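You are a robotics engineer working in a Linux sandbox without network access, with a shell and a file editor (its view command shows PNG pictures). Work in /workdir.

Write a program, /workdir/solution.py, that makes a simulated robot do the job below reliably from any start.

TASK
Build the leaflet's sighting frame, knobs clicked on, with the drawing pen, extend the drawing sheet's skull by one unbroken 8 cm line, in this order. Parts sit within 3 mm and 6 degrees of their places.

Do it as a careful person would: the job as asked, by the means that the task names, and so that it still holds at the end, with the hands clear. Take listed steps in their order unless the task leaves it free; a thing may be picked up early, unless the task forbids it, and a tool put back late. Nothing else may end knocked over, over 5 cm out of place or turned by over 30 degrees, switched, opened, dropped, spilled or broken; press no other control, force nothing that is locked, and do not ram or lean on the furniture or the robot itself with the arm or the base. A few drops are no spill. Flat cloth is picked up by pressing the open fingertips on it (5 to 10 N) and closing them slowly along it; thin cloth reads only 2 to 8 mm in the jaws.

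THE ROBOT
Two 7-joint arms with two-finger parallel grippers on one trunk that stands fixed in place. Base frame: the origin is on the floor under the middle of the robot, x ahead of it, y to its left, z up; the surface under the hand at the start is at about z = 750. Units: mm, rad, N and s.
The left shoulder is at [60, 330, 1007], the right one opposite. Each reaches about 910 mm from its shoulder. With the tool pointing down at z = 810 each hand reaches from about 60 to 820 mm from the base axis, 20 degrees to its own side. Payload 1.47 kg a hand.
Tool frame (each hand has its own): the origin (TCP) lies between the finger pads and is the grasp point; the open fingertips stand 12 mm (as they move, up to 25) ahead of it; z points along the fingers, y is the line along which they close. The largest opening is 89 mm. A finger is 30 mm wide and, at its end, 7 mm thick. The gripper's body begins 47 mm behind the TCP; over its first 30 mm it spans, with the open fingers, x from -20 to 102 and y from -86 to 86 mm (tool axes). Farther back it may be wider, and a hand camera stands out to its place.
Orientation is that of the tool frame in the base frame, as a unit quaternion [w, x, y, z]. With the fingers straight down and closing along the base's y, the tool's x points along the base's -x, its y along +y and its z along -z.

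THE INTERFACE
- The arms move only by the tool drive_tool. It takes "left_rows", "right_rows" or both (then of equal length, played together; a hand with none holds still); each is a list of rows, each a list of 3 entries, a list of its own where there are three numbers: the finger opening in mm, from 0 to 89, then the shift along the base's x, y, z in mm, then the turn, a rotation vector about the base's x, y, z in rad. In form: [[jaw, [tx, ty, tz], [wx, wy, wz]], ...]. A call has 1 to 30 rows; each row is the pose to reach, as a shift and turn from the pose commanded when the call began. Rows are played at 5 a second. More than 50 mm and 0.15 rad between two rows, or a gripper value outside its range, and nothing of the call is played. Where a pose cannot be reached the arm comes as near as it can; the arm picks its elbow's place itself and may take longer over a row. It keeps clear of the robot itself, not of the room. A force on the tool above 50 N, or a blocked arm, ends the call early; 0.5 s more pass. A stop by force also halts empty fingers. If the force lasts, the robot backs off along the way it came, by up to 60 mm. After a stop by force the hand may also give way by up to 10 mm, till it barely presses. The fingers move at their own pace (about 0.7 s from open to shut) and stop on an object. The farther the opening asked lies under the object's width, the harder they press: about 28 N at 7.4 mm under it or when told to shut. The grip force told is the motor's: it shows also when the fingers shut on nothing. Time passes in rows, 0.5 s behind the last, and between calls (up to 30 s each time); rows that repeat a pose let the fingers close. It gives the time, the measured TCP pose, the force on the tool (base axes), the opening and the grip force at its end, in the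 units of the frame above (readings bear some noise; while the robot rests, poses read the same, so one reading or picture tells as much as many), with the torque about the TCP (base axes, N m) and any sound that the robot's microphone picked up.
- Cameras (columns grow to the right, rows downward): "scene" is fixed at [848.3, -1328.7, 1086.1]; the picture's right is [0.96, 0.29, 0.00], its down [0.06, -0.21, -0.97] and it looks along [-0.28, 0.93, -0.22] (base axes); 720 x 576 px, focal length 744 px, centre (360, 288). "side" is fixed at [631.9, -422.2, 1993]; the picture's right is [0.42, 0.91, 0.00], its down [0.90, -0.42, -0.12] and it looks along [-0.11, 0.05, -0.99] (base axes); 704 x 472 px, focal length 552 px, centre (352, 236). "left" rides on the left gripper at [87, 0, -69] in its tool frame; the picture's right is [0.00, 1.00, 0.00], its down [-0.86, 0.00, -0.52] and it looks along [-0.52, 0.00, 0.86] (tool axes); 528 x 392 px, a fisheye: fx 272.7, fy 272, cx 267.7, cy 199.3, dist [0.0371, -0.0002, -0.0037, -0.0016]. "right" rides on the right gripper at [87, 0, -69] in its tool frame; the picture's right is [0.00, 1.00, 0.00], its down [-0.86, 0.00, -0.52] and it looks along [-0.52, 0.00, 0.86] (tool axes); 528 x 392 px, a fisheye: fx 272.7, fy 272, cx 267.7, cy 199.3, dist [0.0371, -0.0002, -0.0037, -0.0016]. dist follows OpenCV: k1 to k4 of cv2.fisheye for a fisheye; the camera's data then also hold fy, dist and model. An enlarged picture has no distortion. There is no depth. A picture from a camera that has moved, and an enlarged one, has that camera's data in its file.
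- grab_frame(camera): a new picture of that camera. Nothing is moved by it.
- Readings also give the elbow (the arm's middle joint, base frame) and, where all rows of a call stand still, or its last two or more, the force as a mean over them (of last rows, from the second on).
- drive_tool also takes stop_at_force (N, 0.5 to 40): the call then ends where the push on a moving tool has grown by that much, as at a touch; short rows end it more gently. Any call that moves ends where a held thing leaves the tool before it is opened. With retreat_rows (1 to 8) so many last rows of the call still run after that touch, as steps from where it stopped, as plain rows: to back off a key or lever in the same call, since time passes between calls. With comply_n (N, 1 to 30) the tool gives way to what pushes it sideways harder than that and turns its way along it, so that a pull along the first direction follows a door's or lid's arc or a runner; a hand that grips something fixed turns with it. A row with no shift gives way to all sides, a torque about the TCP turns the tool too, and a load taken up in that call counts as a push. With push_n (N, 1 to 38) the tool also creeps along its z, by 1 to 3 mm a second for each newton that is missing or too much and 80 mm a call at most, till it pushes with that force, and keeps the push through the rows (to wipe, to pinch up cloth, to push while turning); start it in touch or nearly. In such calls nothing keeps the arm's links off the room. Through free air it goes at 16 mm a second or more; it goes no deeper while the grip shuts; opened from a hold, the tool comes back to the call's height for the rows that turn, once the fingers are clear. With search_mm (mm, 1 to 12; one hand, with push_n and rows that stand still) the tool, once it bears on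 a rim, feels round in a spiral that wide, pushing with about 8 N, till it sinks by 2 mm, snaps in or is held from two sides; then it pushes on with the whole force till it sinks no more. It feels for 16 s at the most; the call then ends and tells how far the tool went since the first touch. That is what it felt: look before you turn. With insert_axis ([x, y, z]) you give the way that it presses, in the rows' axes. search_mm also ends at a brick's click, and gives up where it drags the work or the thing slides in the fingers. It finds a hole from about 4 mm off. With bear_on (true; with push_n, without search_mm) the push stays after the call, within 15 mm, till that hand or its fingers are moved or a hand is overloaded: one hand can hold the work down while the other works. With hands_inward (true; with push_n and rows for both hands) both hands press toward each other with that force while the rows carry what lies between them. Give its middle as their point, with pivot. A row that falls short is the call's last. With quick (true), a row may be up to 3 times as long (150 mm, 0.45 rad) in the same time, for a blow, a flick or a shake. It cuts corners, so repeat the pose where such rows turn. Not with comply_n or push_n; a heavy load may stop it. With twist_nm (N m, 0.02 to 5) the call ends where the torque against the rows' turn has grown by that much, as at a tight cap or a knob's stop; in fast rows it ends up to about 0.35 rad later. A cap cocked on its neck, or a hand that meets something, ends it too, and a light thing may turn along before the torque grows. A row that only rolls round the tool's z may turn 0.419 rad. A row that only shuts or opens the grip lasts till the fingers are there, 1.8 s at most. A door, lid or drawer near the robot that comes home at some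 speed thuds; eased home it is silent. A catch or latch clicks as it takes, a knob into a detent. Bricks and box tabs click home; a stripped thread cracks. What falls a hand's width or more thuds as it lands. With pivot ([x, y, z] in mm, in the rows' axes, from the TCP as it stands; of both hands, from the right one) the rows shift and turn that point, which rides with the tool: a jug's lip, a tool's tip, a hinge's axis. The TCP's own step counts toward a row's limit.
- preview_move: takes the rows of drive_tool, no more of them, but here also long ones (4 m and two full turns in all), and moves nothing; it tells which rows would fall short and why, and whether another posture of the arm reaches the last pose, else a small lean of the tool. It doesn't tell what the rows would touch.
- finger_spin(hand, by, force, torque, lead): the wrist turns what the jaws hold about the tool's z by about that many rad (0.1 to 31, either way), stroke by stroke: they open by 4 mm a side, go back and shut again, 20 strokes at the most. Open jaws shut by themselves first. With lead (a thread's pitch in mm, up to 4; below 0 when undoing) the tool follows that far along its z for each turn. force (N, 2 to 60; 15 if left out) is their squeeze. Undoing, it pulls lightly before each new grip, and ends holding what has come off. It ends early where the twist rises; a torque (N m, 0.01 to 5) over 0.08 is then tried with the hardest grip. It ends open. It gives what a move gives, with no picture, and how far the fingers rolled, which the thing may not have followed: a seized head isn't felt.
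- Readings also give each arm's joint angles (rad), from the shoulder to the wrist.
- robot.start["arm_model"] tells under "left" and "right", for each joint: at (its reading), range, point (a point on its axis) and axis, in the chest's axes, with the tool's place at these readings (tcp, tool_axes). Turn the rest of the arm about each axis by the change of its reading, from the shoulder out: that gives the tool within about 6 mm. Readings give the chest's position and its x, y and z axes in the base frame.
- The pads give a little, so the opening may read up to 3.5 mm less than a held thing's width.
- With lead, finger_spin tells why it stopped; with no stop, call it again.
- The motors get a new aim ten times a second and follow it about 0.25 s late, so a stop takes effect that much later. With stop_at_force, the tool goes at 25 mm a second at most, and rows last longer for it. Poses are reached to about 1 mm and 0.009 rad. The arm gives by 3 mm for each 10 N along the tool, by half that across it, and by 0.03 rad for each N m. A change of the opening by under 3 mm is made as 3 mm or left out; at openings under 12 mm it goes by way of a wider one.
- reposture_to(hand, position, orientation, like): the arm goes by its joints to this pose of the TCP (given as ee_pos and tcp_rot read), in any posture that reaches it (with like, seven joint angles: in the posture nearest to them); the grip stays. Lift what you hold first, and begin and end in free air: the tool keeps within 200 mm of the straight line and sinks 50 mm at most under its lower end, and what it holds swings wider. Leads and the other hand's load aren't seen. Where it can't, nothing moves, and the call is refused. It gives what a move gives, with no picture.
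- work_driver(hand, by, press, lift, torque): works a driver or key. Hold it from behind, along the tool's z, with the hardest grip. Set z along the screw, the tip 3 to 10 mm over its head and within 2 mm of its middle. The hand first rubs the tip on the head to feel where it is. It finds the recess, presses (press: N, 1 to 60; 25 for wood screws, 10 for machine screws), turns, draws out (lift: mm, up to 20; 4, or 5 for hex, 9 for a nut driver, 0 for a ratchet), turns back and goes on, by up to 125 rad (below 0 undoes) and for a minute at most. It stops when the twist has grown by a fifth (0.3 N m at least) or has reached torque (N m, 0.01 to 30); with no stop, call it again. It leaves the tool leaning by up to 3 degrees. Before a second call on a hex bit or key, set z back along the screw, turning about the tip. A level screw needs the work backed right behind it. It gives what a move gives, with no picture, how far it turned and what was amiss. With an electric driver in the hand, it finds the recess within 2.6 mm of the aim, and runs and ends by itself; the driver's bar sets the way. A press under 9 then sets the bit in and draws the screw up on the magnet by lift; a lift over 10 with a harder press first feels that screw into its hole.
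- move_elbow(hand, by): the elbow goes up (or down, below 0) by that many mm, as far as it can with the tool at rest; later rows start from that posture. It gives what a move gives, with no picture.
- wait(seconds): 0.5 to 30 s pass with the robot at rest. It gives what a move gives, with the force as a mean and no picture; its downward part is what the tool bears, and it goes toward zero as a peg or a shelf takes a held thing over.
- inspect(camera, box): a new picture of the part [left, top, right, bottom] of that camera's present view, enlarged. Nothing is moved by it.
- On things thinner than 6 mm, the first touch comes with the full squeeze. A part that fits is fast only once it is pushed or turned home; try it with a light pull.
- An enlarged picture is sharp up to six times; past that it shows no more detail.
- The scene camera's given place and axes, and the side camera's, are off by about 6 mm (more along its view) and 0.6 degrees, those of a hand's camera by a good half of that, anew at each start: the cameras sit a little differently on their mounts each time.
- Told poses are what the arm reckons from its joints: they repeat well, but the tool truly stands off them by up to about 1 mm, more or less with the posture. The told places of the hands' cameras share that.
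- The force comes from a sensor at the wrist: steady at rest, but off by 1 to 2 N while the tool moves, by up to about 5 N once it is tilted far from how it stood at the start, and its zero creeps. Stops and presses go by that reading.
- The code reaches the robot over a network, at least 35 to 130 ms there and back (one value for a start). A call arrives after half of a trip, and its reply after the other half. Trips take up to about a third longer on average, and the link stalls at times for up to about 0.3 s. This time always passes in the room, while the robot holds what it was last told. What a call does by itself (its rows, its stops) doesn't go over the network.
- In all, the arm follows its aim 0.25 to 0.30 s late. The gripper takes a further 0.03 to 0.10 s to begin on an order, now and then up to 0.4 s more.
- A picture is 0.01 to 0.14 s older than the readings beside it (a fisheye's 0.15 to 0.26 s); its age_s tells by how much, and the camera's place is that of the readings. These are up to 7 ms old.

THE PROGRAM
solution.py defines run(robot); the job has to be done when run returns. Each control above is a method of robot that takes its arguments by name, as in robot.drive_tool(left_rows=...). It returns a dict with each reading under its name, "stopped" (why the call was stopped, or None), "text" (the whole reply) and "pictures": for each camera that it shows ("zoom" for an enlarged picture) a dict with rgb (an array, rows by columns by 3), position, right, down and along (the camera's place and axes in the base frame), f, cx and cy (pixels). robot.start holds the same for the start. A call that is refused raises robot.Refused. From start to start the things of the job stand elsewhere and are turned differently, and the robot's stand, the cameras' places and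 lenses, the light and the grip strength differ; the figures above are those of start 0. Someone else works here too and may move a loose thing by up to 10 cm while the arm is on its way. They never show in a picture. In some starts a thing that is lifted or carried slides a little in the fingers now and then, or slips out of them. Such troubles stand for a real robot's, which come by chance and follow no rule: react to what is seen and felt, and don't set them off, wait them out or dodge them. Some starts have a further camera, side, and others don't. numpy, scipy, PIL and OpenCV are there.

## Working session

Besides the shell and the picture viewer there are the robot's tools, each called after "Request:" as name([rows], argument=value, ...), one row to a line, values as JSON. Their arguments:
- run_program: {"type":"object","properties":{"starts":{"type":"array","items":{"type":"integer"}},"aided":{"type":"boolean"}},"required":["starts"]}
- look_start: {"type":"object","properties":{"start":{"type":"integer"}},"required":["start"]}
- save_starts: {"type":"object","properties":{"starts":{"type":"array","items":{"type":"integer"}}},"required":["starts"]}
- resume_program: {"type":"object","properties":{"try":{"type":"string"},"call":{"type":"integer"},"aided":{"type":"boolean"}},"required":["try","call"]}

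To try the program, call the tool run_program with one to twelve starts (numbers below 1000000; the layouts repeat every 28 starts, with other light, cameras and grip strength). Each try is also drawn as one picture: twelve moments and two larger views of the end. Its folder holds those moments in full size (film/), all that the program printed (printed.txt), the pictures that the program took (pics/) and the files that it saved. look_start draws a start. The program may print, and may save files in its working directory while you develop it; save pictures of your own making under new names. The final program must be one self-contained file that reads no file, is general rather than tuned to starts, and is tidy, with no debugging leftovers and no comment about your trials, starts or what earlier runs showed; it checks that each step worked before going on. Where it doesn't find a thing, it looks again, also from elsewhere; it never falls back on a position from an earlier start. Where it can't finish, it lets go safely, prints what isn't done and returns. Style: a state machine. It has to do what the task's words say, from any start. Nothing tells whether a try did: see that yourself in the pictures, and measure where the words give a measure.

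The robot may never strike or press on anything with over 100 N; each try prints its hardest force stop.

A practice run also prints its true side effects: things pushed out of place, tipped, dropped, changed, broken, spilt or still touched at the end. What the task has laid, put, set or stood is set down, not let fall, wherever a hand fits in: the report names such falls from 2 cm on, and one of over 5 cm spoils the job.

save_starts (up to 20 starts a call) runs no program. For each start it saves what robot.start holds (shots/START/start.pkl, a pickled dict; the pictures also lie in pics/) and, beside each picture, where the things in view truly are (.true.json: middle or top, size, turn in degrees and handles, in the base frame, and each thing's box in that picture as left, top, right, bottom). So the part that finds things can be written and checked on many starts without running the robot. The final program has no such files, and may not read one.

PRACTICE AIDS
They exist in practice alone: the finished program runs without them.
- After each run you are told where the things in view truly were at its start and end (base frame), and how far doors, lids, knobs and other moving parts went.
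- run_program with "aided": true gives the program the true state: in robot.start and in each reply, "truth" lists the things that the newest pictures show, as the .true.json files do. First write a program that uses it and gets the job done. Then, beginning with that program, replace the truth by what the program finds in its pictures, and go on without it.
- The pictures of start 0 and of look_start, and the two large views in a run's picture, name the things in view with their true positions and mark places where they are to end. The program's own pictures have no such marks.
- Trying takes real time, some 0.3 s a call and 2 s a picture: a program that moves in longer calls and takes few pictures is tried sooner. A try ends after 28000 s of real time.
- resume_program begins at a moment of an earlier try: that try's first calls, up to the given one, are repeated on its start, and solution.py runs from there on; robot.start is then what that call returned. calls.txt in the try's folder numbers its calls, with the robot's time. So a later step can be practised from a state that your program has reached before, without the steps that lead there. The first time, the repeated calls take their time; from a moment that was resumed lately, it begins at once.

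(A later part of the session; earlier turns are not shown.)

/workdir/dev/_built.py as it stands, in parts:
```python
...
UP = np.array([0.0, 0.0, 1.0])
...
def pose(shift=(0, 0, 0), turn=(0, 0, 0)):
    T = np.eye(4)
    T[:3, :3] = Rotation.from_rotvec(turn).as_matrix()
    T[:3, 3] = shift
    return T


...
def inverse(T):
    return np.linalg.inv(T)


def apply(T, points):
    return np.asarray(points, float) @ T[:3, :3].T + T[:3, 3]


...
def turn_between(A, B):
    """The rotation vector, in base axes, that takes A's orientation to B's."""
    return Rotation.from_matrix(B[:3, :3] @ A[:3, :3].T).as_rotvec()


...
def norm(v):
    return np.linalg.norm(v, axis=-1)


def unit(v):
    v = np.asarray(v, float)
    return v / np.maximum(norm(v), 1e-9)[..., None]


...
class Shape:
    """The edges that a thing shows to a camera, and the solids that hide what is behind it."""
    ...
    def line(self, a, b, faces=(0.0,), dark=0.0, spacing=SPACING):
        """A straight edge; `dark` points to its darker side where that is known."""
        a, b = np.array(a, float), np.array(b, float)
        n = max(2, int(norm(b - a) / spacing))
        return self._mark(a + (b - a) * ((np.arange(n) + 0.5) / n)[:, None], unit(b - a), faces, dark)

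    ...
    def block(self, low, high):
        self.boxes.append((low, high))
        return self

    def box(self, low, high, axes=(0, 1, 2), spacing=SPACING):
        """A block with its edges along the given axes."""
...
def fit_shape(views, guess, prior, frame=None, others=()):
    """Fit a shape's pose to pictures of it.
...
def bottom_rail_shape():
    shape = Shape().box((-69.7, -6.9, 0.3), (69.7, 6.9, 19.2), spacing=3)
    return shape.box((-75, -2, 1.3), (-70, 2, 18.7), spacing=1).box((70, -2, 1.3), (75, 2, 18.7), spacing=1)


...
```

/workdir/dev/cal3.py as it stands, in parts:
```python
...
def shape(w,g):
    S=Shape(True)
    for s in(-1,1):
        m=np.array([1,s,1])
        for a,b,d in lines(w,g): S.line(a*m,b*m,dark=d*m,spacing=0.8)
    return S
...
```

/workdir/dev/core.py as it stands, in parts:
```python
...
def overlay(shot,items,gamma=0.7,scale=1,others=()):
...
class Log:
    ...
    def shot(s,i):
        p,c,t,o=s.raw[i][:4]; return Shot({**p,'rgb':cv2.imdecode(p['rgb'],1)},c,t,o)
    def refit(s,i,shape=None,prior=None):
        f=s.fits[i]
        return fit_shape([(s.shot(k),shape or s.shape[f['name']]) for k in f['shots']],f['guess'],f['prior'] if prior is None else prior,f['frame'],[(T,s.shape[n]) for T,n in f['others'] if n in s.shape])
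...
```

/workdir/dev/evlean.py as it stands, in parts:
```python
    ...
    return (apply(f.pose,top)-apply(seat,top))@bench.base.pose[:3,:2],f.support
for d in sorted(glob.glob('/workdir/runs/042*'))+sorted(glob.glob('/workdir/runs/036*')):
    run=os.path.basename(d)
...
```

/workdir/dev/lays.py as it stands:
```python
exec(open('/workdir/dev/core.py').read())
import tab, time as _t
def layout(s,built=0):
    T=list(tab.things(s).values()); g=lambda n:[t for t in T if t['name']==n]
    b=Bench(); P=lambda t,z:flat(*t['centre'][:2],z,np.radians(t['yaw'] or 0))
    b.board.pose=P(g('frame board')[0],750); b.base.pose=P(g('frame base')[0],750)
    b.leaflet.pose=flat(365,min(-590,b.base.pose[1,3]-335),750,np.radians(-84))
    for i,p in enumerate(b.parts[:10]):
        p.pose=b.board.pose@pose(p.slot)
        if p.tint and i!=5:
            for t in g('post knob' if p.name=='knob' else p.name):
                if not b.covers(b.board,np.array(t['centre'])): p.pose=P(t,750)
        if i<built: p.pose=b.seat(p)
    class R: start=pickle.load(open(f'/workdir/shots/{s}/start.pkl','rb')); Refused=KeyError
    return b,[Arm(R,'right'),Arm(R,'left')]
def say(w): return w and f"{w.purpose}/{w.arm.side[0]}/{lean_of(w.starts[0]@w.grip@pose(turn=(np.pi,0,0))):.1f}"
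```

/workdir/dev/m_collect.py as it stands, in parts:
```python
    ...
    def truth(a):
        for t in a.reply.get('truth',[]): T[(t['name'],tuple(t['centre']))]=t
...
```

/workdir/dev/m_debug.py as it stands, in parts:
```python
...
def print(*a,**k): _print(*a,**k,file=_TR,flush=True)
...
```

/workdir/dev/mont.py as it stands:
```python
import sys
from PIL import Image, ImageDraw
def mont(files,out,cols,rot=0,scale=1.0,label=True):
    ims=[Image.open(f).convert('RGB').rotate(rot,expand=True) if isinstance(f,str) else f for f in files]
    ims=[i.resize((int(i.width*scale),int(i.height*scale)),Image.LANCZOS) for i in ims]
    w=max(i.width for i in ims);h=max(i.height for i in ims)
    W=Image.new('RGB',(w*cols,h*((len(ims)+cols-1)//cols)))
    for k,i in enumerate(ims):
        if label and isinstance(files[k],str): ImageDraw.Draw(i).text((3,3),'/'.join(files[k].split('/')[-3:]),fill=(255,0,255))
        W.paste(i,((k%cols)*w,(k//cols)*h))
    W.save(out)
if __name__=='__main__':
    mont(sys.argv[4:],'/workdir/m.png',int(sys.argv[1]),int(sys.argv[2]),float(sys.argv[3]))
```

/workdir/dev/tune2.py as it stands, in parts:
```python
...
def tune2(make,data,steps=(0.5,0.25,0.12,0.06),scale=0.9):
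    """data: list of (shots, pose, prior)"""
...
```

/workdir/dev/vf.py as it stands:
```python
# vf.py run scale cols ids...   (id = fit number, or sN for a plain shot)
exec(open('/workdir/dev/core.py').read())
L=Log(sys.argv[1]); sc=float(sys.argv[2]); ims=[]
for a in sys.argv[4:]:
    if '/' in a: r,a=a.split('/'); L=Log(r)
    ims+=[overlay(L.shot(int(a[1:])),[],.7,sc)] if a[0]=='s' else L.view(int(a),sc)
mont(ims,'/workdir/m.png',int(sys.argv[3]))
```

View /workdir/m.png

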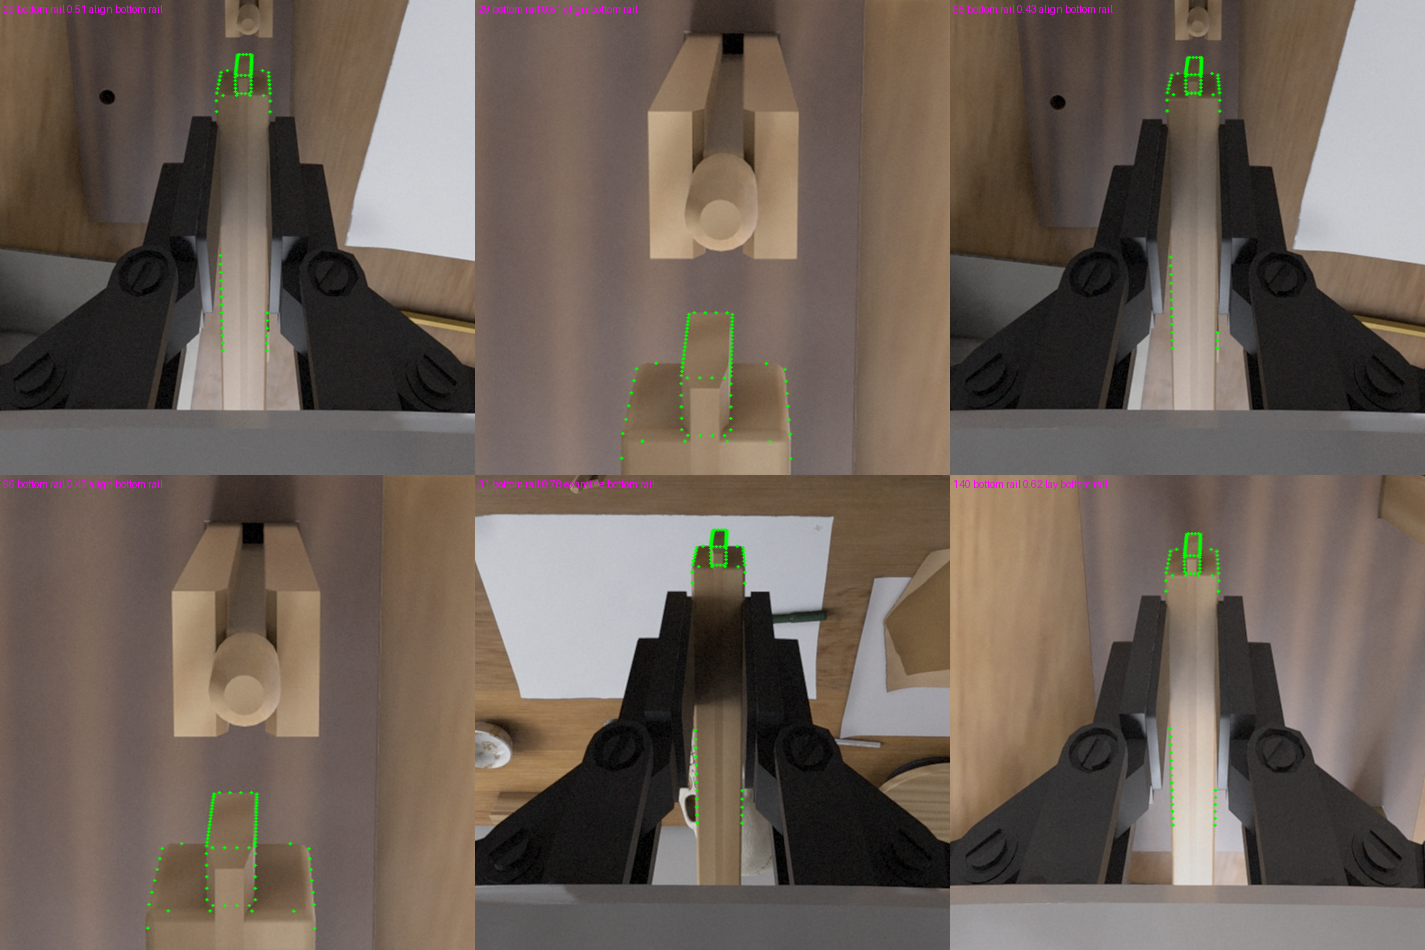

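```bash
cd /workdir && export OMP_NUM_THREADS=1; for n in "bottom rail" "top rail" "?" post knob "sight rod" "sight sleeve" "peep sight"; do echo "== $n"; grep -h -A1 "== align" runs/04[2-5]_*/trace.txt | grep -F " $n s=" | sed -E 's/.*s=([0-9.]+)\/.*d=\[(.*) (.*) (.*)\] r=\[(.*) (.*) (.*)\] at.*/\1,\2,\4,\6/' | python -c "
import sys,numpy as np
A=np.array([[float(x) for x in l.split(',')] for l in sys.stdin]); np.set_printoptions(precision=2,suppress=True,linewidth=150)
for k,n in enumerate(('support','dx','dz','swing')): print('  ',n,len(A),np.percentile(A[:,k],[0,10,25,50,75,90,100]))"; done; cat dev/tune2.py | head -40
```

```text
== bottom rail
   support 33 [0.43 0.48 0.58 0.63 0.72 0.73 0.75]
   dx 33 [-1.5  -1.08 -0.9  -0.4   0.2   0.96  1.4 ]
   dz 33 [-1.5  -0.88 -0.4   0.8   1.3   2.08  2.3 ]
   swing 33 [-14.  -11.2  -1.    6.   11.   35.   54. ]
== top rail
   support 19 [0.71 0.73 0.76 0.78 0.82 0.84 0.85]
   dx 19 [-0.2  -0.2  -0.2   0.1   0.35  0.56  1.1 ]
   dz 19 [-1.1  -1.02 -0.25 -0.1   0.4   0.74  1.3 ]
   swing 19 [-11.   -4.2  -1.    1.    5.    7.2  11. ]
== ?
   support 28 [0.55 0.59 0.61 0.66 0.68 0.69 0.74]
   dx 28 [-1.4  -0.8  -0.23  0.1   0.33  0.5   1.6 ]
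   dz 28 [-2.   -1.03 -0.55 -0.05  0.33  0.8   7.1 ]
   swing 28 [-63.    -3.3   -1.25   1.5    5.25   9.5   19.  ]
== post
   support 57 [0.67 0.73 0.78 0.8  0.82 0.84 0.85]
   dx 57 [-0.5 -0.1  0.2  0.5  0.8  1.   1.8]
   dz 57 [-2.2  -1.8  -1.6  -0.9  -0.4   0.14  2.8 ]
   swing 57 [-9.  -7.  -6.  -5.  -3.  -1.6  5. ]
== knob
   support 37 [0.27 0.67 0.71 0.75 0.78 0.81 0.85]
   dx 37 [-0.6 -0.3 -0.1  0.   0.2  0.3  0.4]
   dz 37 [-2.1  -0.74 -0.5  -0.2   0.1   0.78  1.2 ]
   swing 37 [-5.  -1.4  0.   0.   2.   3.4  5. ]
== sight rod
   support 17 [0.73 0.78 0.81 0.84 0.87 0.88 0.9 ]
   dx 17 [-1.6  -1.04 -0.6  -0.2   0.2   0.2   0.2 ]
   dz 17 [-0.5  -0.44 -0.4   0.1   0.4   0.94  1.6 ]
   swing 17 [-1.   2.6  3.   5.   8.  11.2 13. ]
== sight sleeve
   support 17 [0.59 0.62 0.66 0.68 0.7  0.7  0.75]
   dx 17 [-1.5  -1.02 -0.6  -0.4   0.    0.14  0.7 ]
   dz 17 [-2.   -0.64 -0.5   0.1   0.5   0.72  0.9 ]
   swing 17 [-15.  -13.8 -12.  -10.   -7.   -5.    1. ]
== peep sight
   support 21 [0.   0.64 0.68 0.77 0.87 0.89 0.89]
   dx 21 [-1.3 -0.9 -0.4  0.   0.2  0.6  0.9]
   dz 21 [-1.7 -1.1 -1.  -0.3  0.   0.7  4.9]
   swing 21 [-4. -4. -1.  1.  5.  6. 12.]
exec(open('/workdir/dev/core.py').read())
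import inspect as I
D=lambda f:{k:float(v.default) for k,v in I.signature(f).parameters.items()}
def tune2(make,data,steps=(0.5,0.25,0.12,0.06),scale=0.9):
    """data: list of (shots, pose, prior)"""
    p=D(make)
    def refit(p): return [fit_shape([(sh,make(**p)) for sh in d[0]],d[1],d[2]) for d in data]
    def quick(p,fits):
        shape=make(**p); tot=0
        for d,f in zip(data,fits):
            pr=np.maximum(np.array(d[2],float),1e-5)
            E=EdgeProfiles([(sh,shape) for sh in d[0]],f.pose,f.pose,pr*0.1,())
            if E.count<8: continue
            m=np.zeros((1,6))
            for it in range(3):
                t,w=E.match(m,2.5); w=w[0]; A=(E.slope.T*w)@E.slope*0.2+np.diag(pr**-2.)
                m=np.linalg.solve(A,0.2*(w*t[0])@E.slope)[None]
            tot+=E.match(m,2.0)[1].mean()
        return tot/len(data)
    for st in steps:
        fits=refit(p); best=quick(p,fits)
        for rep in range(3):
            for k in p:
                for sg in (1,-1):
                    while True:
                        q=dict(p); q[k]+=sg*st; v=quick(q,fits)
                        if v>best+5e-4: p,best=q,v
                        else: break
    fits=refit(p)
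    print({k:round(v,2) for k,v in p.items()},[float(round(f.support,2)) for f in fits])
    print('  off',[(inverse(d[1])@f.pose)[:3,3].round(1).tolist() for d,f in zip(data,fits)])
    return p,[overlay(d[0][0],[(f.pose,make(**p),(0,255,0))],0.7,scale) for d,f in zip(data,fits)]
```

```bash
cd /workdir && export OMP_NUM_THREADS=1; cat > /tmp/v.py <<'EOF'
exec(open('/workdir/dev/core.py').read())
ims=[]
L=Log('045_start81'); f=L.fits[30]; im=overlay(L.shot(f['shots'][0]),[(f['pose'],L.shape[f['name']],(0,255,0))],.7,1.3); ims.append(im)
for r in ('045_start81','045_start73','045_start79','045_start83','045_start80'):
    L=Log(r); f=[f for f in L.fits if f['name']=='bottom rail' and f['state'].startswith('align')][0]
    im=overlay(L.shot(f['shots'][1]),[(f['guess'],L.shape[f['name']],(255,0,0)),(f['pose'],L.shape[f['name']],(0,255,0))],.7,2.6)
    w,h=im.size; ims.append(im.crop((w//2-343,h-686,w//2+343,h)))
mont(ims,'/workdir/m.png',3)
EOF
rm -f m.png; python /tmp/v.py
```

```text
(no output)
```

View /workdir/m.png

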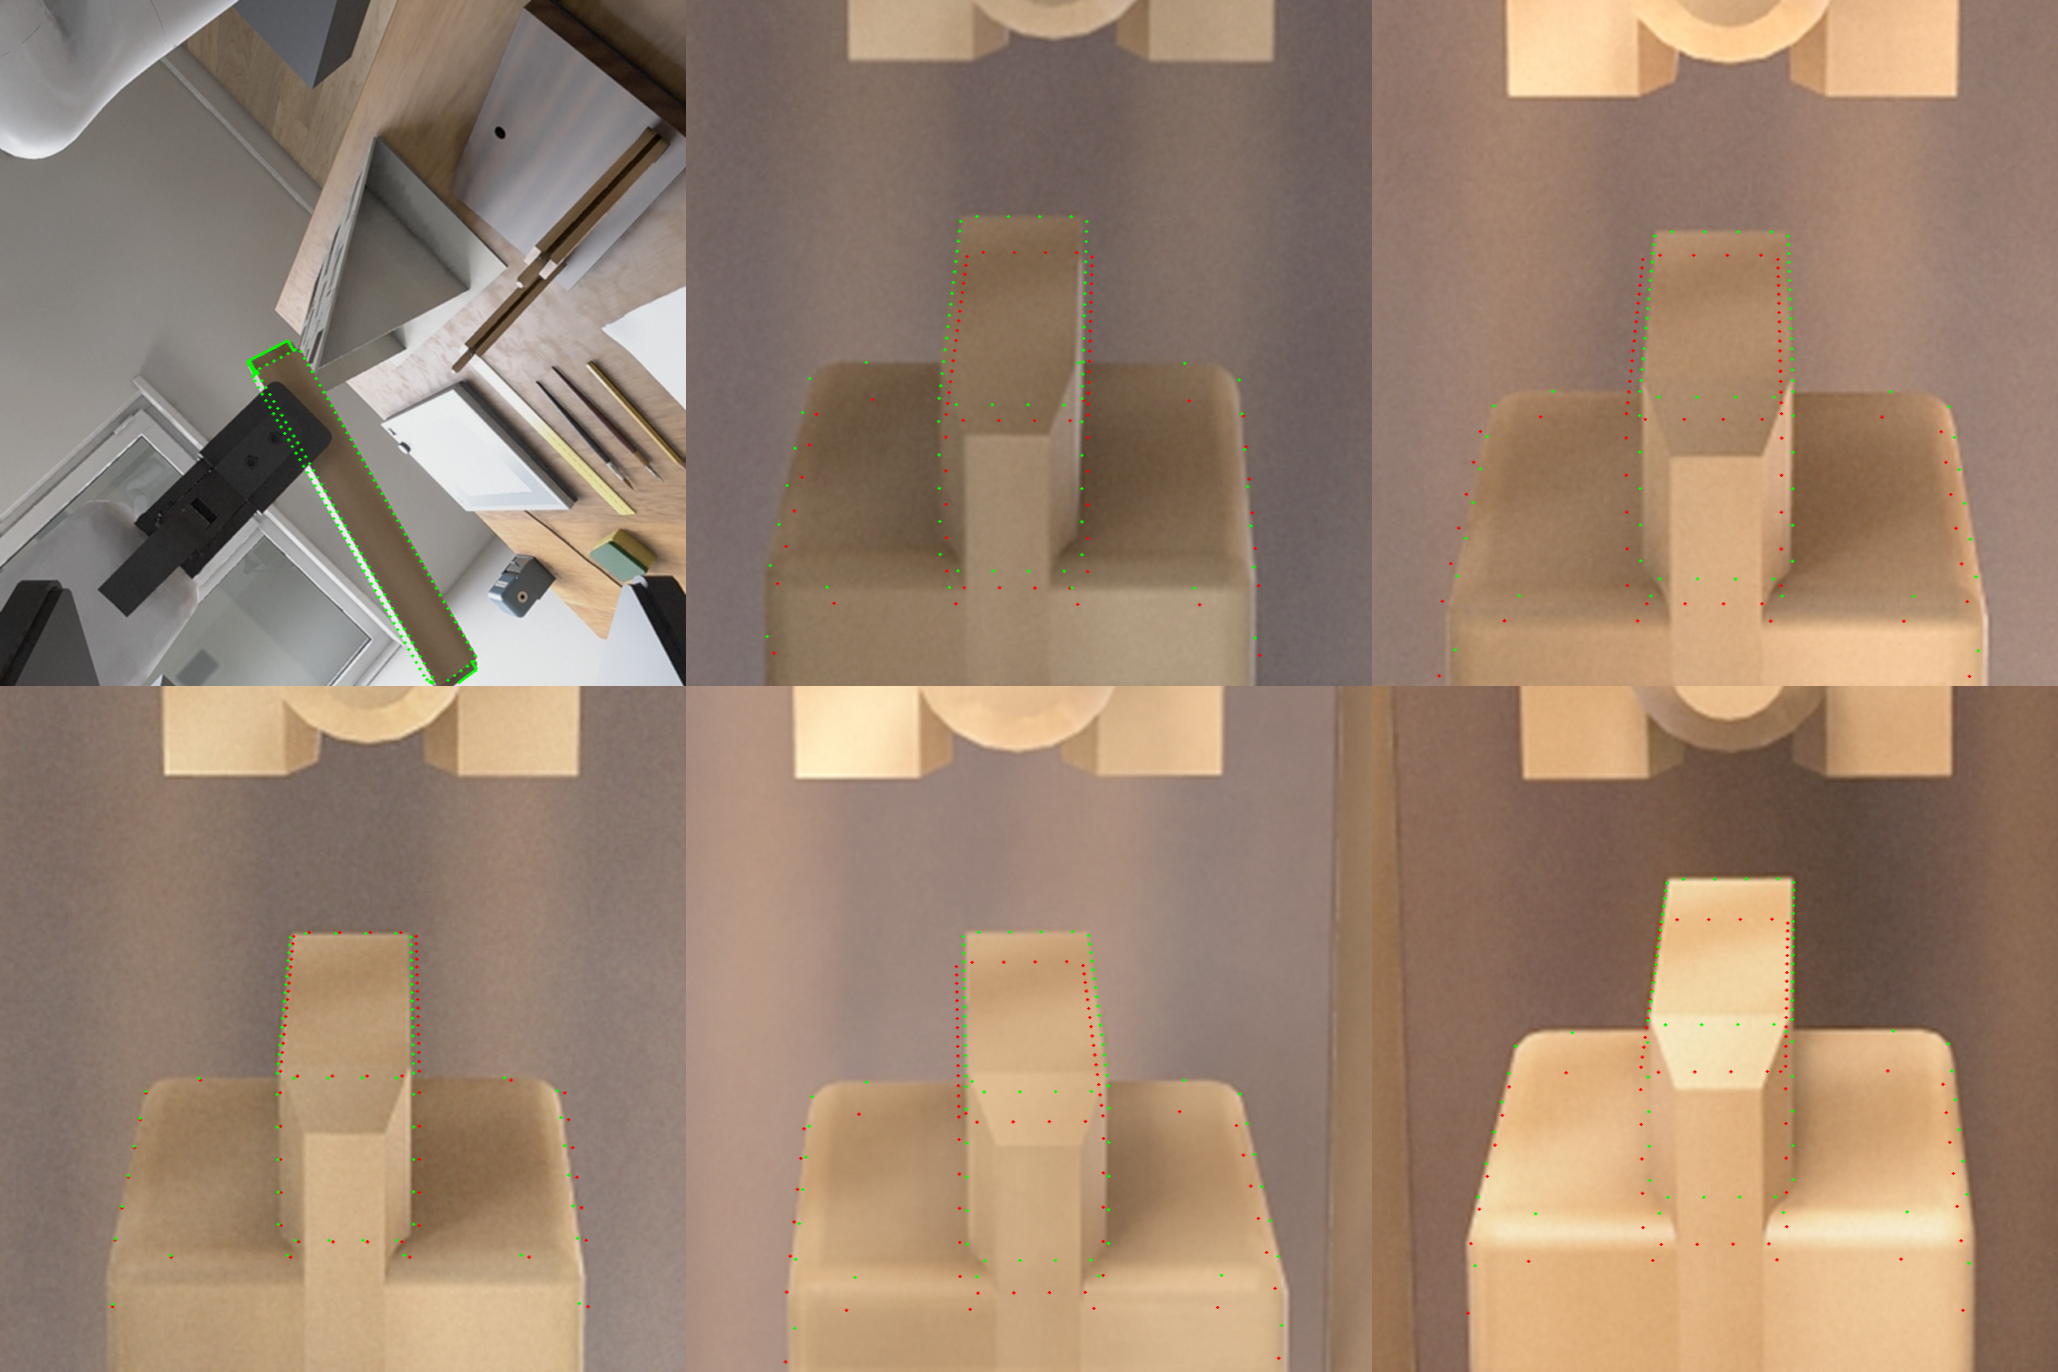

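```bash
cd /workdir && export OMP_NUM_THREADS=1 OPENBLAS_NUM_THREADS=1; cat > /tmp/t.py <<'EOF'
exec(open('/workdir/dev/tune2.py').read())
def make(bx=69.7,by=6.9,bz=0.3,ty=2.0,tz=3.0,c=1.0,w=1.2,top=0.0):
    shape=Shape().box((-bx,-by,bz),(bx,by,20-bz),spacing=3)
    for sx,sy,sz in product((1,-1),repeat=3):
        m=np.array([sx,sy,sz]); X,Y,Z=np.diag(m); h=10-tz; H=10-top
        B=unit(X*tz+Z*c); S=unit(Y*tz+Z*(ty-w))
        for a,b,faces in (((75,ty,0),(75,ty,h),[X,Y]),((75,0,h),(75,ty,h),[X,B]),((75,ty,h),(75-c,w,H),[B,S]),((75-c,0,H),(75-c,w,H),[B,Z]),((70,w,H),(75-c,w,H),[S,Z]),((70,ty,h),(75,ty,h),[Y,S])):
            shape.line(m*a+10*UP,m*b+10*UP,faces,spacing=1)
    return shape.block((-75,-ty,tz),(75,ty,20-tz)).block((-75+c,-w,0),(75-c,w,20))
data=[]
for d in sorted(glob.glob('/workdir/runs/045*'))+sorted(glob.glob('/workdir/runs/044*')):
    L=Log(os.path.basename(d))
    f=[f for f in L.fits if f['name']=='bottom rail' and f['state'].startswith('align')][:1]
    for f in f:
        if f['support']>0.5: data.append(([L.shot(k) for k in f['shots']],f['guess'],(1.5,0.3,1.5,0.002,0.003,0.004)))
print(len(data))
p,ims=tune2(make,data,steps=(0.4,0.2,0.1))
ims=[]
for d in data[:6]:
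    f=fit_shape([(s,make(**p)) for s in d[0]],d[1],d[2])
    im=overlay(d[0][1],[(f.pose,make(**p),(0,255,0))],.7,2); w,h=im.size; ims.append(im.crop((w//2-260,h-520,w//2+260,h)))
mont(ims,'/workdir/m.png',3)
EOF
rm -f m.png; time python /tmp/t.py
```

```text
17
{'bx': 69.9, 'by': 7.0, 'bz': 0.3, 'ty': 2.0, 'tz': 2.9, 'c': 1.2, 'w': 1.2, 'top': -0.3} [0.7, 0.6, 0.7, 0.71, 0.67, 0.61, 0.68, 0.76, 0.5, 0.63, 0.65, 0.79, 0.61, 0.75, 0.73, 0.71, 0.63]
  off [[0.1, 0.4, -1.6], [0.1, 0.2, -2.4], [-0.8, 0.3, 0.1], [-0.6, 0.3, -0.5], [0.9, 0.0, -2.2], [0.7, -0.2, -1.0], [1.0, 0.1, -3.1], [-0.7, 0.1, -1.6], [-0.6, 0.2, -1.7], [1.3, -0.6, -2.1], [-0.2, -0.3, -2.4], [-0.4, -0.1, -1.0], [-0.2, -0.1, 0.9], [-0.2, 0.1, -2.3], [0.2, -0.2, -1.4], [-0.3, 0.9, -0.0], [0.4, -0.5, -0.5]]
real	0m25.563s
user	0m23.330s
sys	0m2.124s
```

View /workdir/m.png

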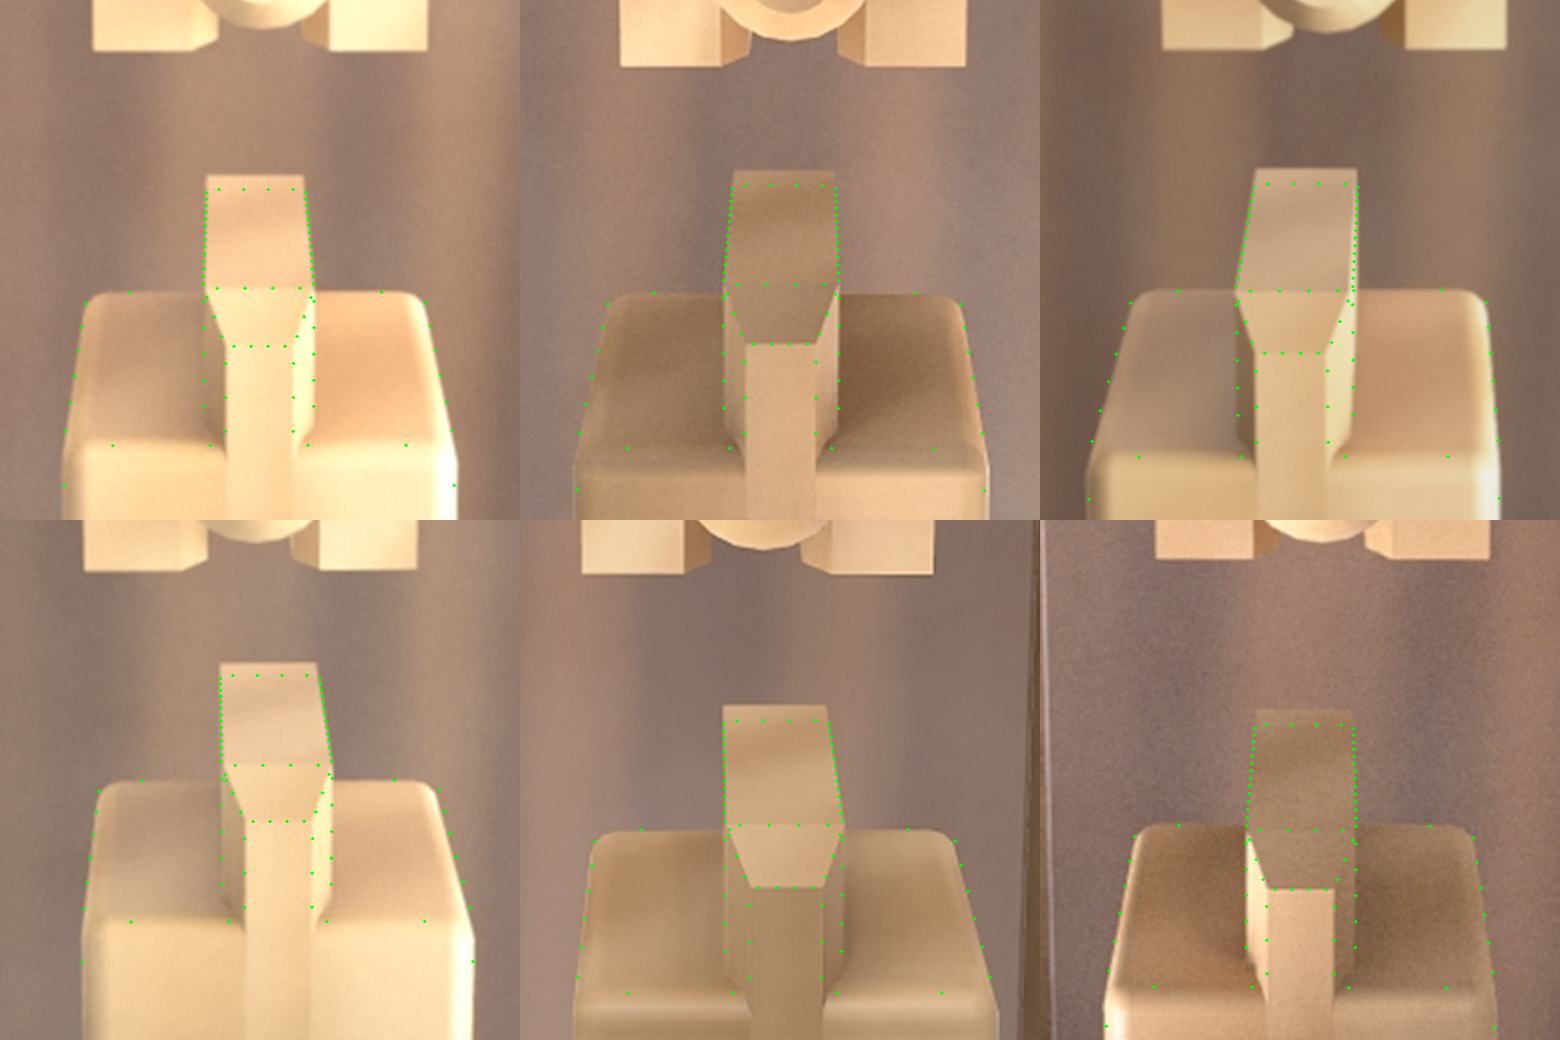

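```bash
cd /workdir && export OMP_NUM_THREADS=1 OPENBLAS_NUM_THREADS=1; sed -i 's/tz=3.0,c=1.0,w=1.2,top=0.0/tz=2.0,c=1.6,w=1.2,top=0.0/' /tmp/t.py; cat >> /tmp/t.py <<'EOF'
rows=[]
for d in sorted(glob.glob('/workdir/runs/04[245]*')):
    if not os.path.exists(d+'/log.pkl'): continue
    L=Log(os.path.basename(d))
    for i,f in enumerate(L.fits):
        if f['name']=='bottom rail' and f['state'].split()[0] in('align','lay') and f['shots']:
            r=L.refit(i,make(**p)); F=f['frame']; D_=inverse(F)@r.pose@inverse(f['guess'])@F
            rows.append((f['support'],r.support,*D_[[0,2],3],1000*turn_between(np.eye(4),D_)[1]))
            if r.support<0.55 or abs(rows[-1][-1])>20: print(os.path.basename(d),i,f['state'],np.round(rows[-1],2))
print(np.percentile(rows,[0,10,25,50,75,90,100],axis=0).T)
EOF
rm -f m.png; python /tmp/t.py
```

```text
17
{'bx': 69.6, 'by': 7.0, 'bz': 0.3, 'ty': 2.0, 'tz': 1.9, 'c': 1.6, 'w': 1.2, 'top': 0.0} [0.73, 0.61, 0.74, 0.74, 0.7, 0.61, 0.71, 0.79, 0.51, 0.66, 0.68, 0.83, 0.6, 0.78, 0.75, 0.74, 0.67]
  off [[-0.2, 0.4, -1.8], [-0.2, 0.2, -2.6], [-1.1, 0.3, -0.2], [-0.7, 0.3, -1.0], [0.7, 0.0, -2.3], [0.4, -0.2, -1.1], [0.8, 0.1, -3.4], [-1.0, 0.1, -1.9], [-0.8, 0.2, -2.0], [1.0, -0.6, -2.2], [-0.4, -0.3, -2.7], [-0.2, -0.1, -1.4], [-0.4, -0.1, 0.7], [-0.5, 0.1, -2.5], [-0.1, -0.2, -1.5], [-0.5, 0.9, -0.5], [0.2, -0.4, -0.9]]
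042_start61 64 align bottom rail [ 0.6   0.61 -1.52  2.63 31.23]
045_start75 29 align bottom rail [ 0.49  0.49 -0.28  2.76  7.07]
045_start81 29 align bottom rail [ 0.51  0.5   0.29  2.29 -4.32]
045_start81 66 align bottom rail [ 0.43  0.46 -0.4  -0.    8.65]
045_start81 103 align bottom rail [ 0.48  0.5  -0.54  0.33  7.09]
045_start81 140 lay bottom rail [ 0.62  0.63 -0.92 -0.24 30.92]
045_start81 177 lay bottom rail [ 0.62  0.62 -1.1   1.12 20.21]
045_start81 214 lay bottom rail [ 0.45  0.61 -2.07  2.15 63.31]
045_start81 253 align bottom rail [ 0.47  0.45  0.03  1.3  -2.15]
045_start81 290 align bottom rail [ 0.5   0.5  -0.64  0.53 -4.1 ]
045_start81 327 align bottom rail [0.46 0.48 0.21 0.11 7.6 ]
045_start81 364 lay bottom rail [ 0.58  0.61 -2.12  2.39 47.46]
045_start81 401 lay bottom rail [ 0.57  0.59 -1.79  2.06 20.26]
[[ 0.434  0.48   0.576  0.616  0.704  0.732  0.748]
 [ 0.454  0.496  0.607  0.638  0.735  0.777  0.824]
 [-2.118 -1.796 -1.446 -0.706 -0.323  0.204  0.743]
 [-0.245  0.088  1.121  1.903  2.38   2.797  3.439]
 [-4.319 -2.334  0.518  3.349  8.877 22.394 63.312]]
```

View /workdir/m.png

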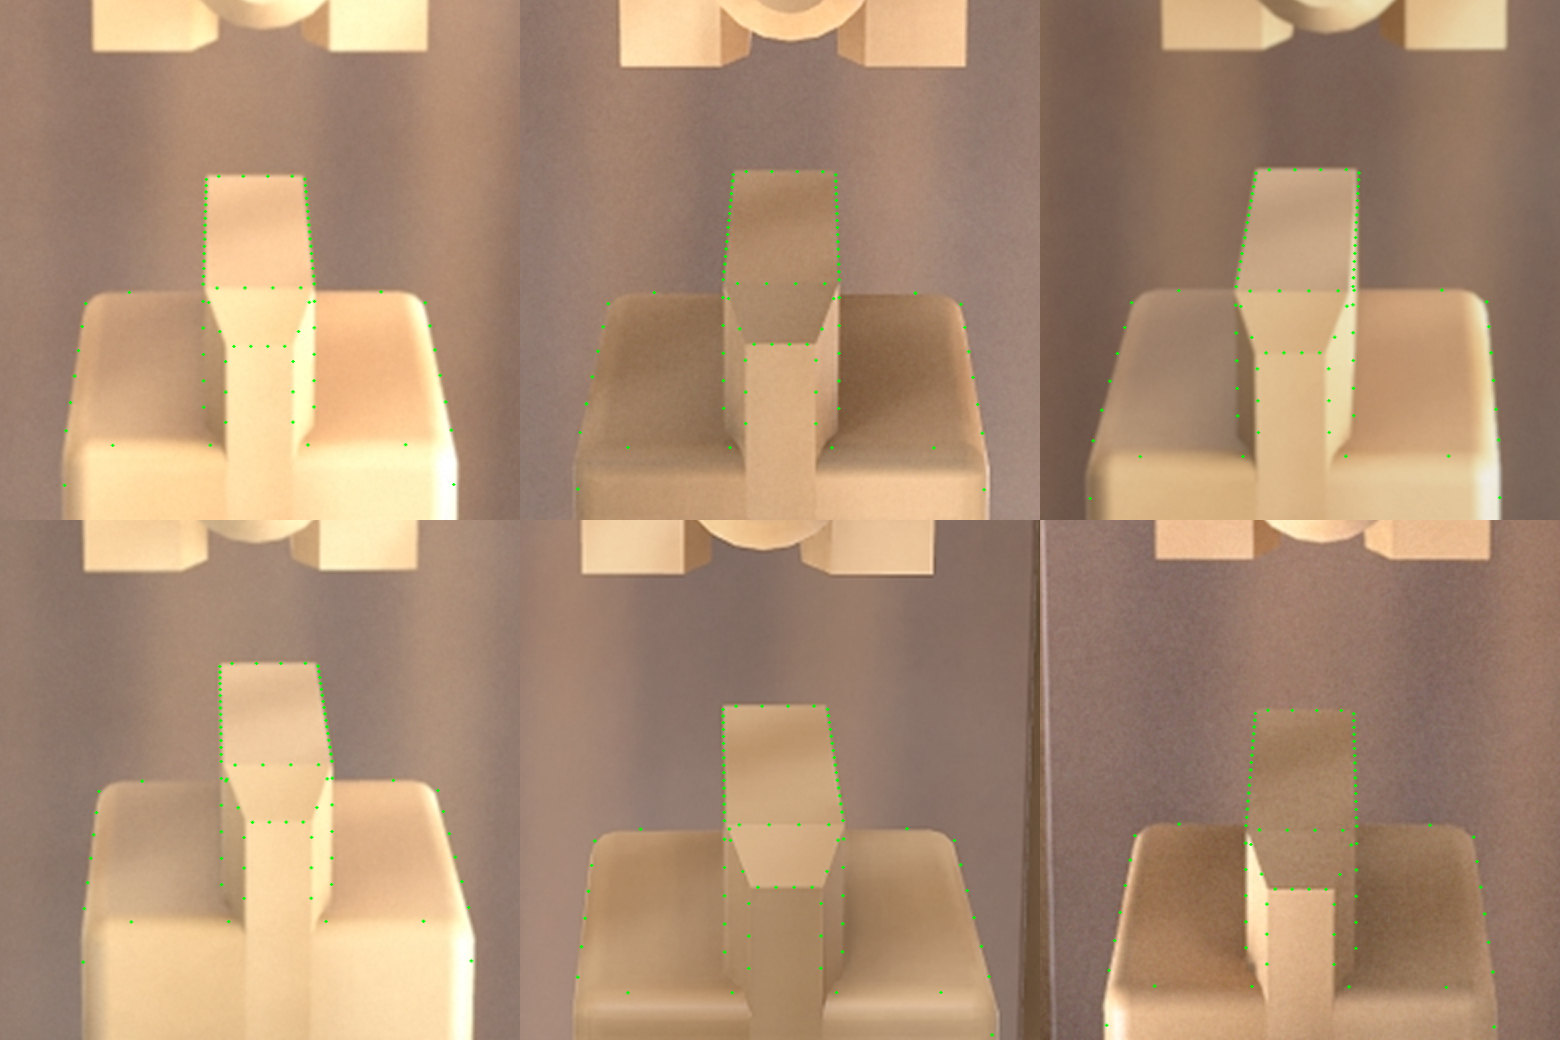

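```bash
cd /workdir && export OMP_NUM_THREADS=1 OPENBLAS_NUM_THREADS=1; python - <<'EOF'
s=open('/tmp/t.py').read(); exec(s[:s.index('data=[]')])
V={'old':bottom_rail_shape(),'new':make(69.6,7,.3,2,1.9,1.6,1.2,0),'thin':make(69.7,6.9,.4,1.97,2.0,1.6,1.18,0.1)}
R={k:[] for k in [*V,'guess']}
for d in sorted(glob.glob('/workdir/runs/04[245]*'))+sorted(glob.glob('/workdir/runs/036*')):
    if not os.path.exists(d+'/log.pkl'): continue
    L=Log(os.path.basename(d))
    for i,f in [(i,f) for i,f in enumerate(L.fits) if f['name']=='bottom rail' and f['state'].startswith('align')][:1]:
        ts=[np.array(t['centre']) for n,t in L.truth.values() if t['name']=='bottom rail' and abs(n-L.raw[f['shots'][0]][4])<=1 and abs(t['centre'][2]-950)<8]
        if not ts: continue
        G=f['guess']; R['guess'].append([*(apply(G,10*UP)-np.mean(ts,0))@G[:3,:3],0,0,0])
        for k,sh in V.items():
            r=L.refit(i,sh); F=f['frame']; D_=inverse(F)@r.pose@inverse(G)@F
            R[k].append([*(apply(r.pose,10*UP)-np.mean(ts,0))@G[:3,:3],r.support,norm(apply(D_,(0,0,20))-(0,0,20)),1000*turn_between(np.eye(4),D_)[1]])
for k,v in R.items(): print(k,len(v),'mean',np.mean(v,0).round(2),'std',np.std(v,0).round(2),'max',np.max(v,0).round(2))
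EOF
```

```text
old 37 mean [ 0.14  0.01 -0.96  0.65  1.62  4.27] std [ 0.58  0.37  1.52  0.07  1.03 14.34] max [ 1.81  0.58  3.19  0.76  5.8  54.11]
new 37 mean [ 0.32  0.   -1.93  0.68  2.43  4.13] std [0.6  0.36 1.85 0.08 1.2  7.83] max [ 1.94  0.57  4.82  0.82  6.95 33.09]
thin 37 mean [-0.08  0.01 -0.53  0.68  1.36  5.94] std [ 0.56  0.36  1.64  0.08  0.92 14.02] max [ 1.54  0.56  6.15  0.82  5.35 68.16]
guess 37 mean [ 0.08 -0.    0.47  0.    0.    0.  ] std [1.06 0.37 1.73 0.   0.   0.  ] max [1.88 0.91 7.35 0.   0.   0.  ]
```

```bash
cd /workdir && export OMP_NUM_THREADS=1 OPENBLAS_NUM_THREADS=1; python - <<'EOF'
s=open('/tmp/t.py').read(); exec(s[:s.index('data=[]')])
V={'old':bottom_rail_shape(),'new':make(69.6,7,.3,2,1.9,1.6,1.2,0),'mid':make(69.7,6.93,.3,1.98,1.9,1.6,1.2,0),'thin':make(69.7,6.9,.4,1.97,2.0,1.6,1.18,0.1)}
R={k:[] for k in V}
for d in sorted(glob.glob('/workdir/runs/04[245]*'))+sorted(glob.glob('/workdir/runs/036*')):
    if not os.path.exists(d+'/log.pkl'): continue
    L=Log(os.path.basename(d))
    for i,f in [(i,f) for i,f in enumerate(L.fits) if f['name']=='bottom rail' and f['state'].startswith('align')][:1]:
        ts=[(t['centre'][2],t.get('tilt')) for n,t in L.truth.values() if t['name']=='bottom rail' and abs(n-L.raw[f['shots'][0]][4])<=1 and abs(t['centre'][2]-950)<20]
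        G=f['guess']
        for k,sh in V.items():
            r=L.refit(i,sh); F=f['frame']; D_=inverse(F)@r.pose@inverse(G)@F
            R[k].append([r.support,norm(apply(D_,(0,0,20))-(0,0,20)),1000*turn_between(np.eye(4),D_)[1],apply(r.pose,10*UP)[2]-950])
        if any(v[-1][0]<.55 or v[-1][1]>2.6 or abs(v[-1][2])>20 for k,v in R.items() if k!='new'): print(os.path.basename(d),ts,' | '.join('%.2f %.1f %.0f z%.0f'%tuple(v[-1]) for v in R.values()))
for k,v in R.items(): print(k,len(v),'median',np.median(v,0).round(2),'p90',np.percentile(v,90,0).round(2))
EOF
```

```text
042_start61 [(948.0, 2)] 0.60 2.5 12 z-3 | 0.61 2.8 31 z-4 | 0.61 1.9 27 z-3 | 0.61 1.3 30 z-3
045_start75 [(950.0, 0)] 0.49 1.2 54 z-4 | 0.49 2.8 7 z-3 | 0.51 1.9 5 z-2 | 0.50 1.6 6 z-2
045_start78 [(950.0, 0)] 0.57 0.5 23 z-1 | 0.61 1.4 2 z-2 | 0.61 0.4 -2 z-0 | 0.61 0.3 0 z-0
045_start79 [(950.0, 0)] 0.67 2.5 6 z-3 | 0.71 3.9 2 z-4 | 0.70 2.7 -1 z-2 | 0.70 2.2 1 z-2
045_start81 [(950.0, 0)] 0.51 0.9 40 z-3 | 0.50 2.3 -4 z-2 | 0.49 1.1 37 z-3 | 0.49 1.1 38 z-2
036_start49 [(949.0, 1)] 0.56 4.2 4 z-4 | 0.62 4.6 -0 z-4 | 0.61 3.6 -2 z-3 | 0.61 3.2 -1 z-3
036_start50 [(947.0, 0)] 0.61 5.8 -16 z-3 | 0.62 6.9 -0 z-5 | 0.62 5.8 -2 z-4 | 0.62 5.4 0 z-4
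036_start55 [(946.0, 4)] 0.59 1.3 2 z-2 | 0.60 0.7 14 z-1 | 0.65 1.0 65 z-4 | 0.65 0.9 68 z-4
036_start56 [(948.0, 2)] 0.71 1.4 13 z-2 | 0.76 2.4 33 z-4 | 0.76 1.4 30 z-3 | 0.76 1.0 32 z-2
036_start57 [(943.0, 6)] 0.69 3.2 24 z-4 | 0.68 4.4 2 z-4 | 0.68 3.3 -2 z-3 | 0.68 2.9 0 z-3
old 37 median [ 0.67  1.48  3.54 -1.46] p90 [ 0.73  2.48 19.58 -0.4 ]
new 37 median [ 0.68  2.44  1.94 -2.37] p90 [ 0.78  3.58 11.36 -1.08]
mid 37 median [ 0.68  1.49 -0.84 -1.57] p90 [ 0.78  2.46 20.32  0.15]
thin 37 median [ 0.68  1.28  1.05 -1.11] p90 [ 0.78  2.07 22.02  0.34]
```

```bash
cd /workdir && export OMP_NUM_THREADS=1 OPENBLAS_NUM_THREADS=1; rm -f m.png; python dev/vf.py 045_start74 0.9 4 112 313; grep -h "examined#" runs/03[3-9]_*/trace.txt runs/04*/trace.txt | sed -E 's/.*s=([0-9.]+) v=.*tone=([0-9.]+).*swing=([-0-9.]+).*/\1 \2 \3/' | python -c "
import sys,numpy as np
A=np.loadtxt(sys.stdin); np.set_printoptions(precision=2,suppress=True,linewidth=150); print(len(A)); print(np.percentile(A,[0,5,10,25,50,90],axis=0).T); print(A[A[:,0]<.58])"; cat dev/evh.py | head -30
```

```text
223
[[   0.41    0.57    0.63    0.67    0.72    0.81]
 [   0.03    0.2     0.24    0.37    0.57    0.84]
 [-179.7   -27.27  -14.6    -0.55    0.     12.66]]
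[[   0.56    0.37  -23.1 ]
 [   0.56    0.22   -8.6 ]
 [   0.54    0.52   -0.1 ]
 [   0.56    0.51   -6.8 ]
 [   0.51    0.29   -0.2 ]
 [   0.42    0.53   -0.1 ]
 [   0.57    0.78    0.  ]
 [   0.41    0.63 -177.1 ]
 [   0.44    0.7  -176.8 ]
 [   0.42    0.84   -7.3 ]
 [   0.44    0.82  -12.5 ]
 [   0.42    0.56 -177.4 ]]
# evh.py layouts parts : what go_on finds for swung holds
exec(open('/workdir/dev/lays.py').read())
for s in eval(sys.argv[1]):
    row=[]
    for i in eval(sys.argv[2]):
        b,arms=layout(s,i); p=b.parts[i]; w=plan_way(b,p,arms)
        if not w: row.append('none'); continue
        arm=w.arm; out=''; p.pose=None; arm.part=p; arm.aim=hand_down((400,0.2*arm.shoulder[1],1120))
        for sw,keep in((0.35,1),(-0.35,1),(0.8,1),(-0.8,1),(1.3,1),(-1.3,1),(0.1,0)):
            g=w.grip@pose((0,0,15))@pose(turn=(0,sw,0))@pose((0,0,-15)); arm.held=inverse(g)
            if gaps(g@hand_solids(w.width+2),p.solids).min()<-1: out+='.'; continue
            T=min(both_ends(p,arm.aim@arm.held),key=lean_of); arm.held=inverse(arm.aim)@T
            r=Planner(b,p,T,arms).way_from(Way([T],inverse(arm.held),w.width,8,0,arm),keep)
            out+=({'seat':'S','lay':'L','present':'H'}[r.purpose] if r else 'd' if p.rests and over_bare_table(arm,b) is not None else 'X')
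        row.append(f'{i}{arm.side[0]}:{out}')
    print(s,*row,flush=True)
```

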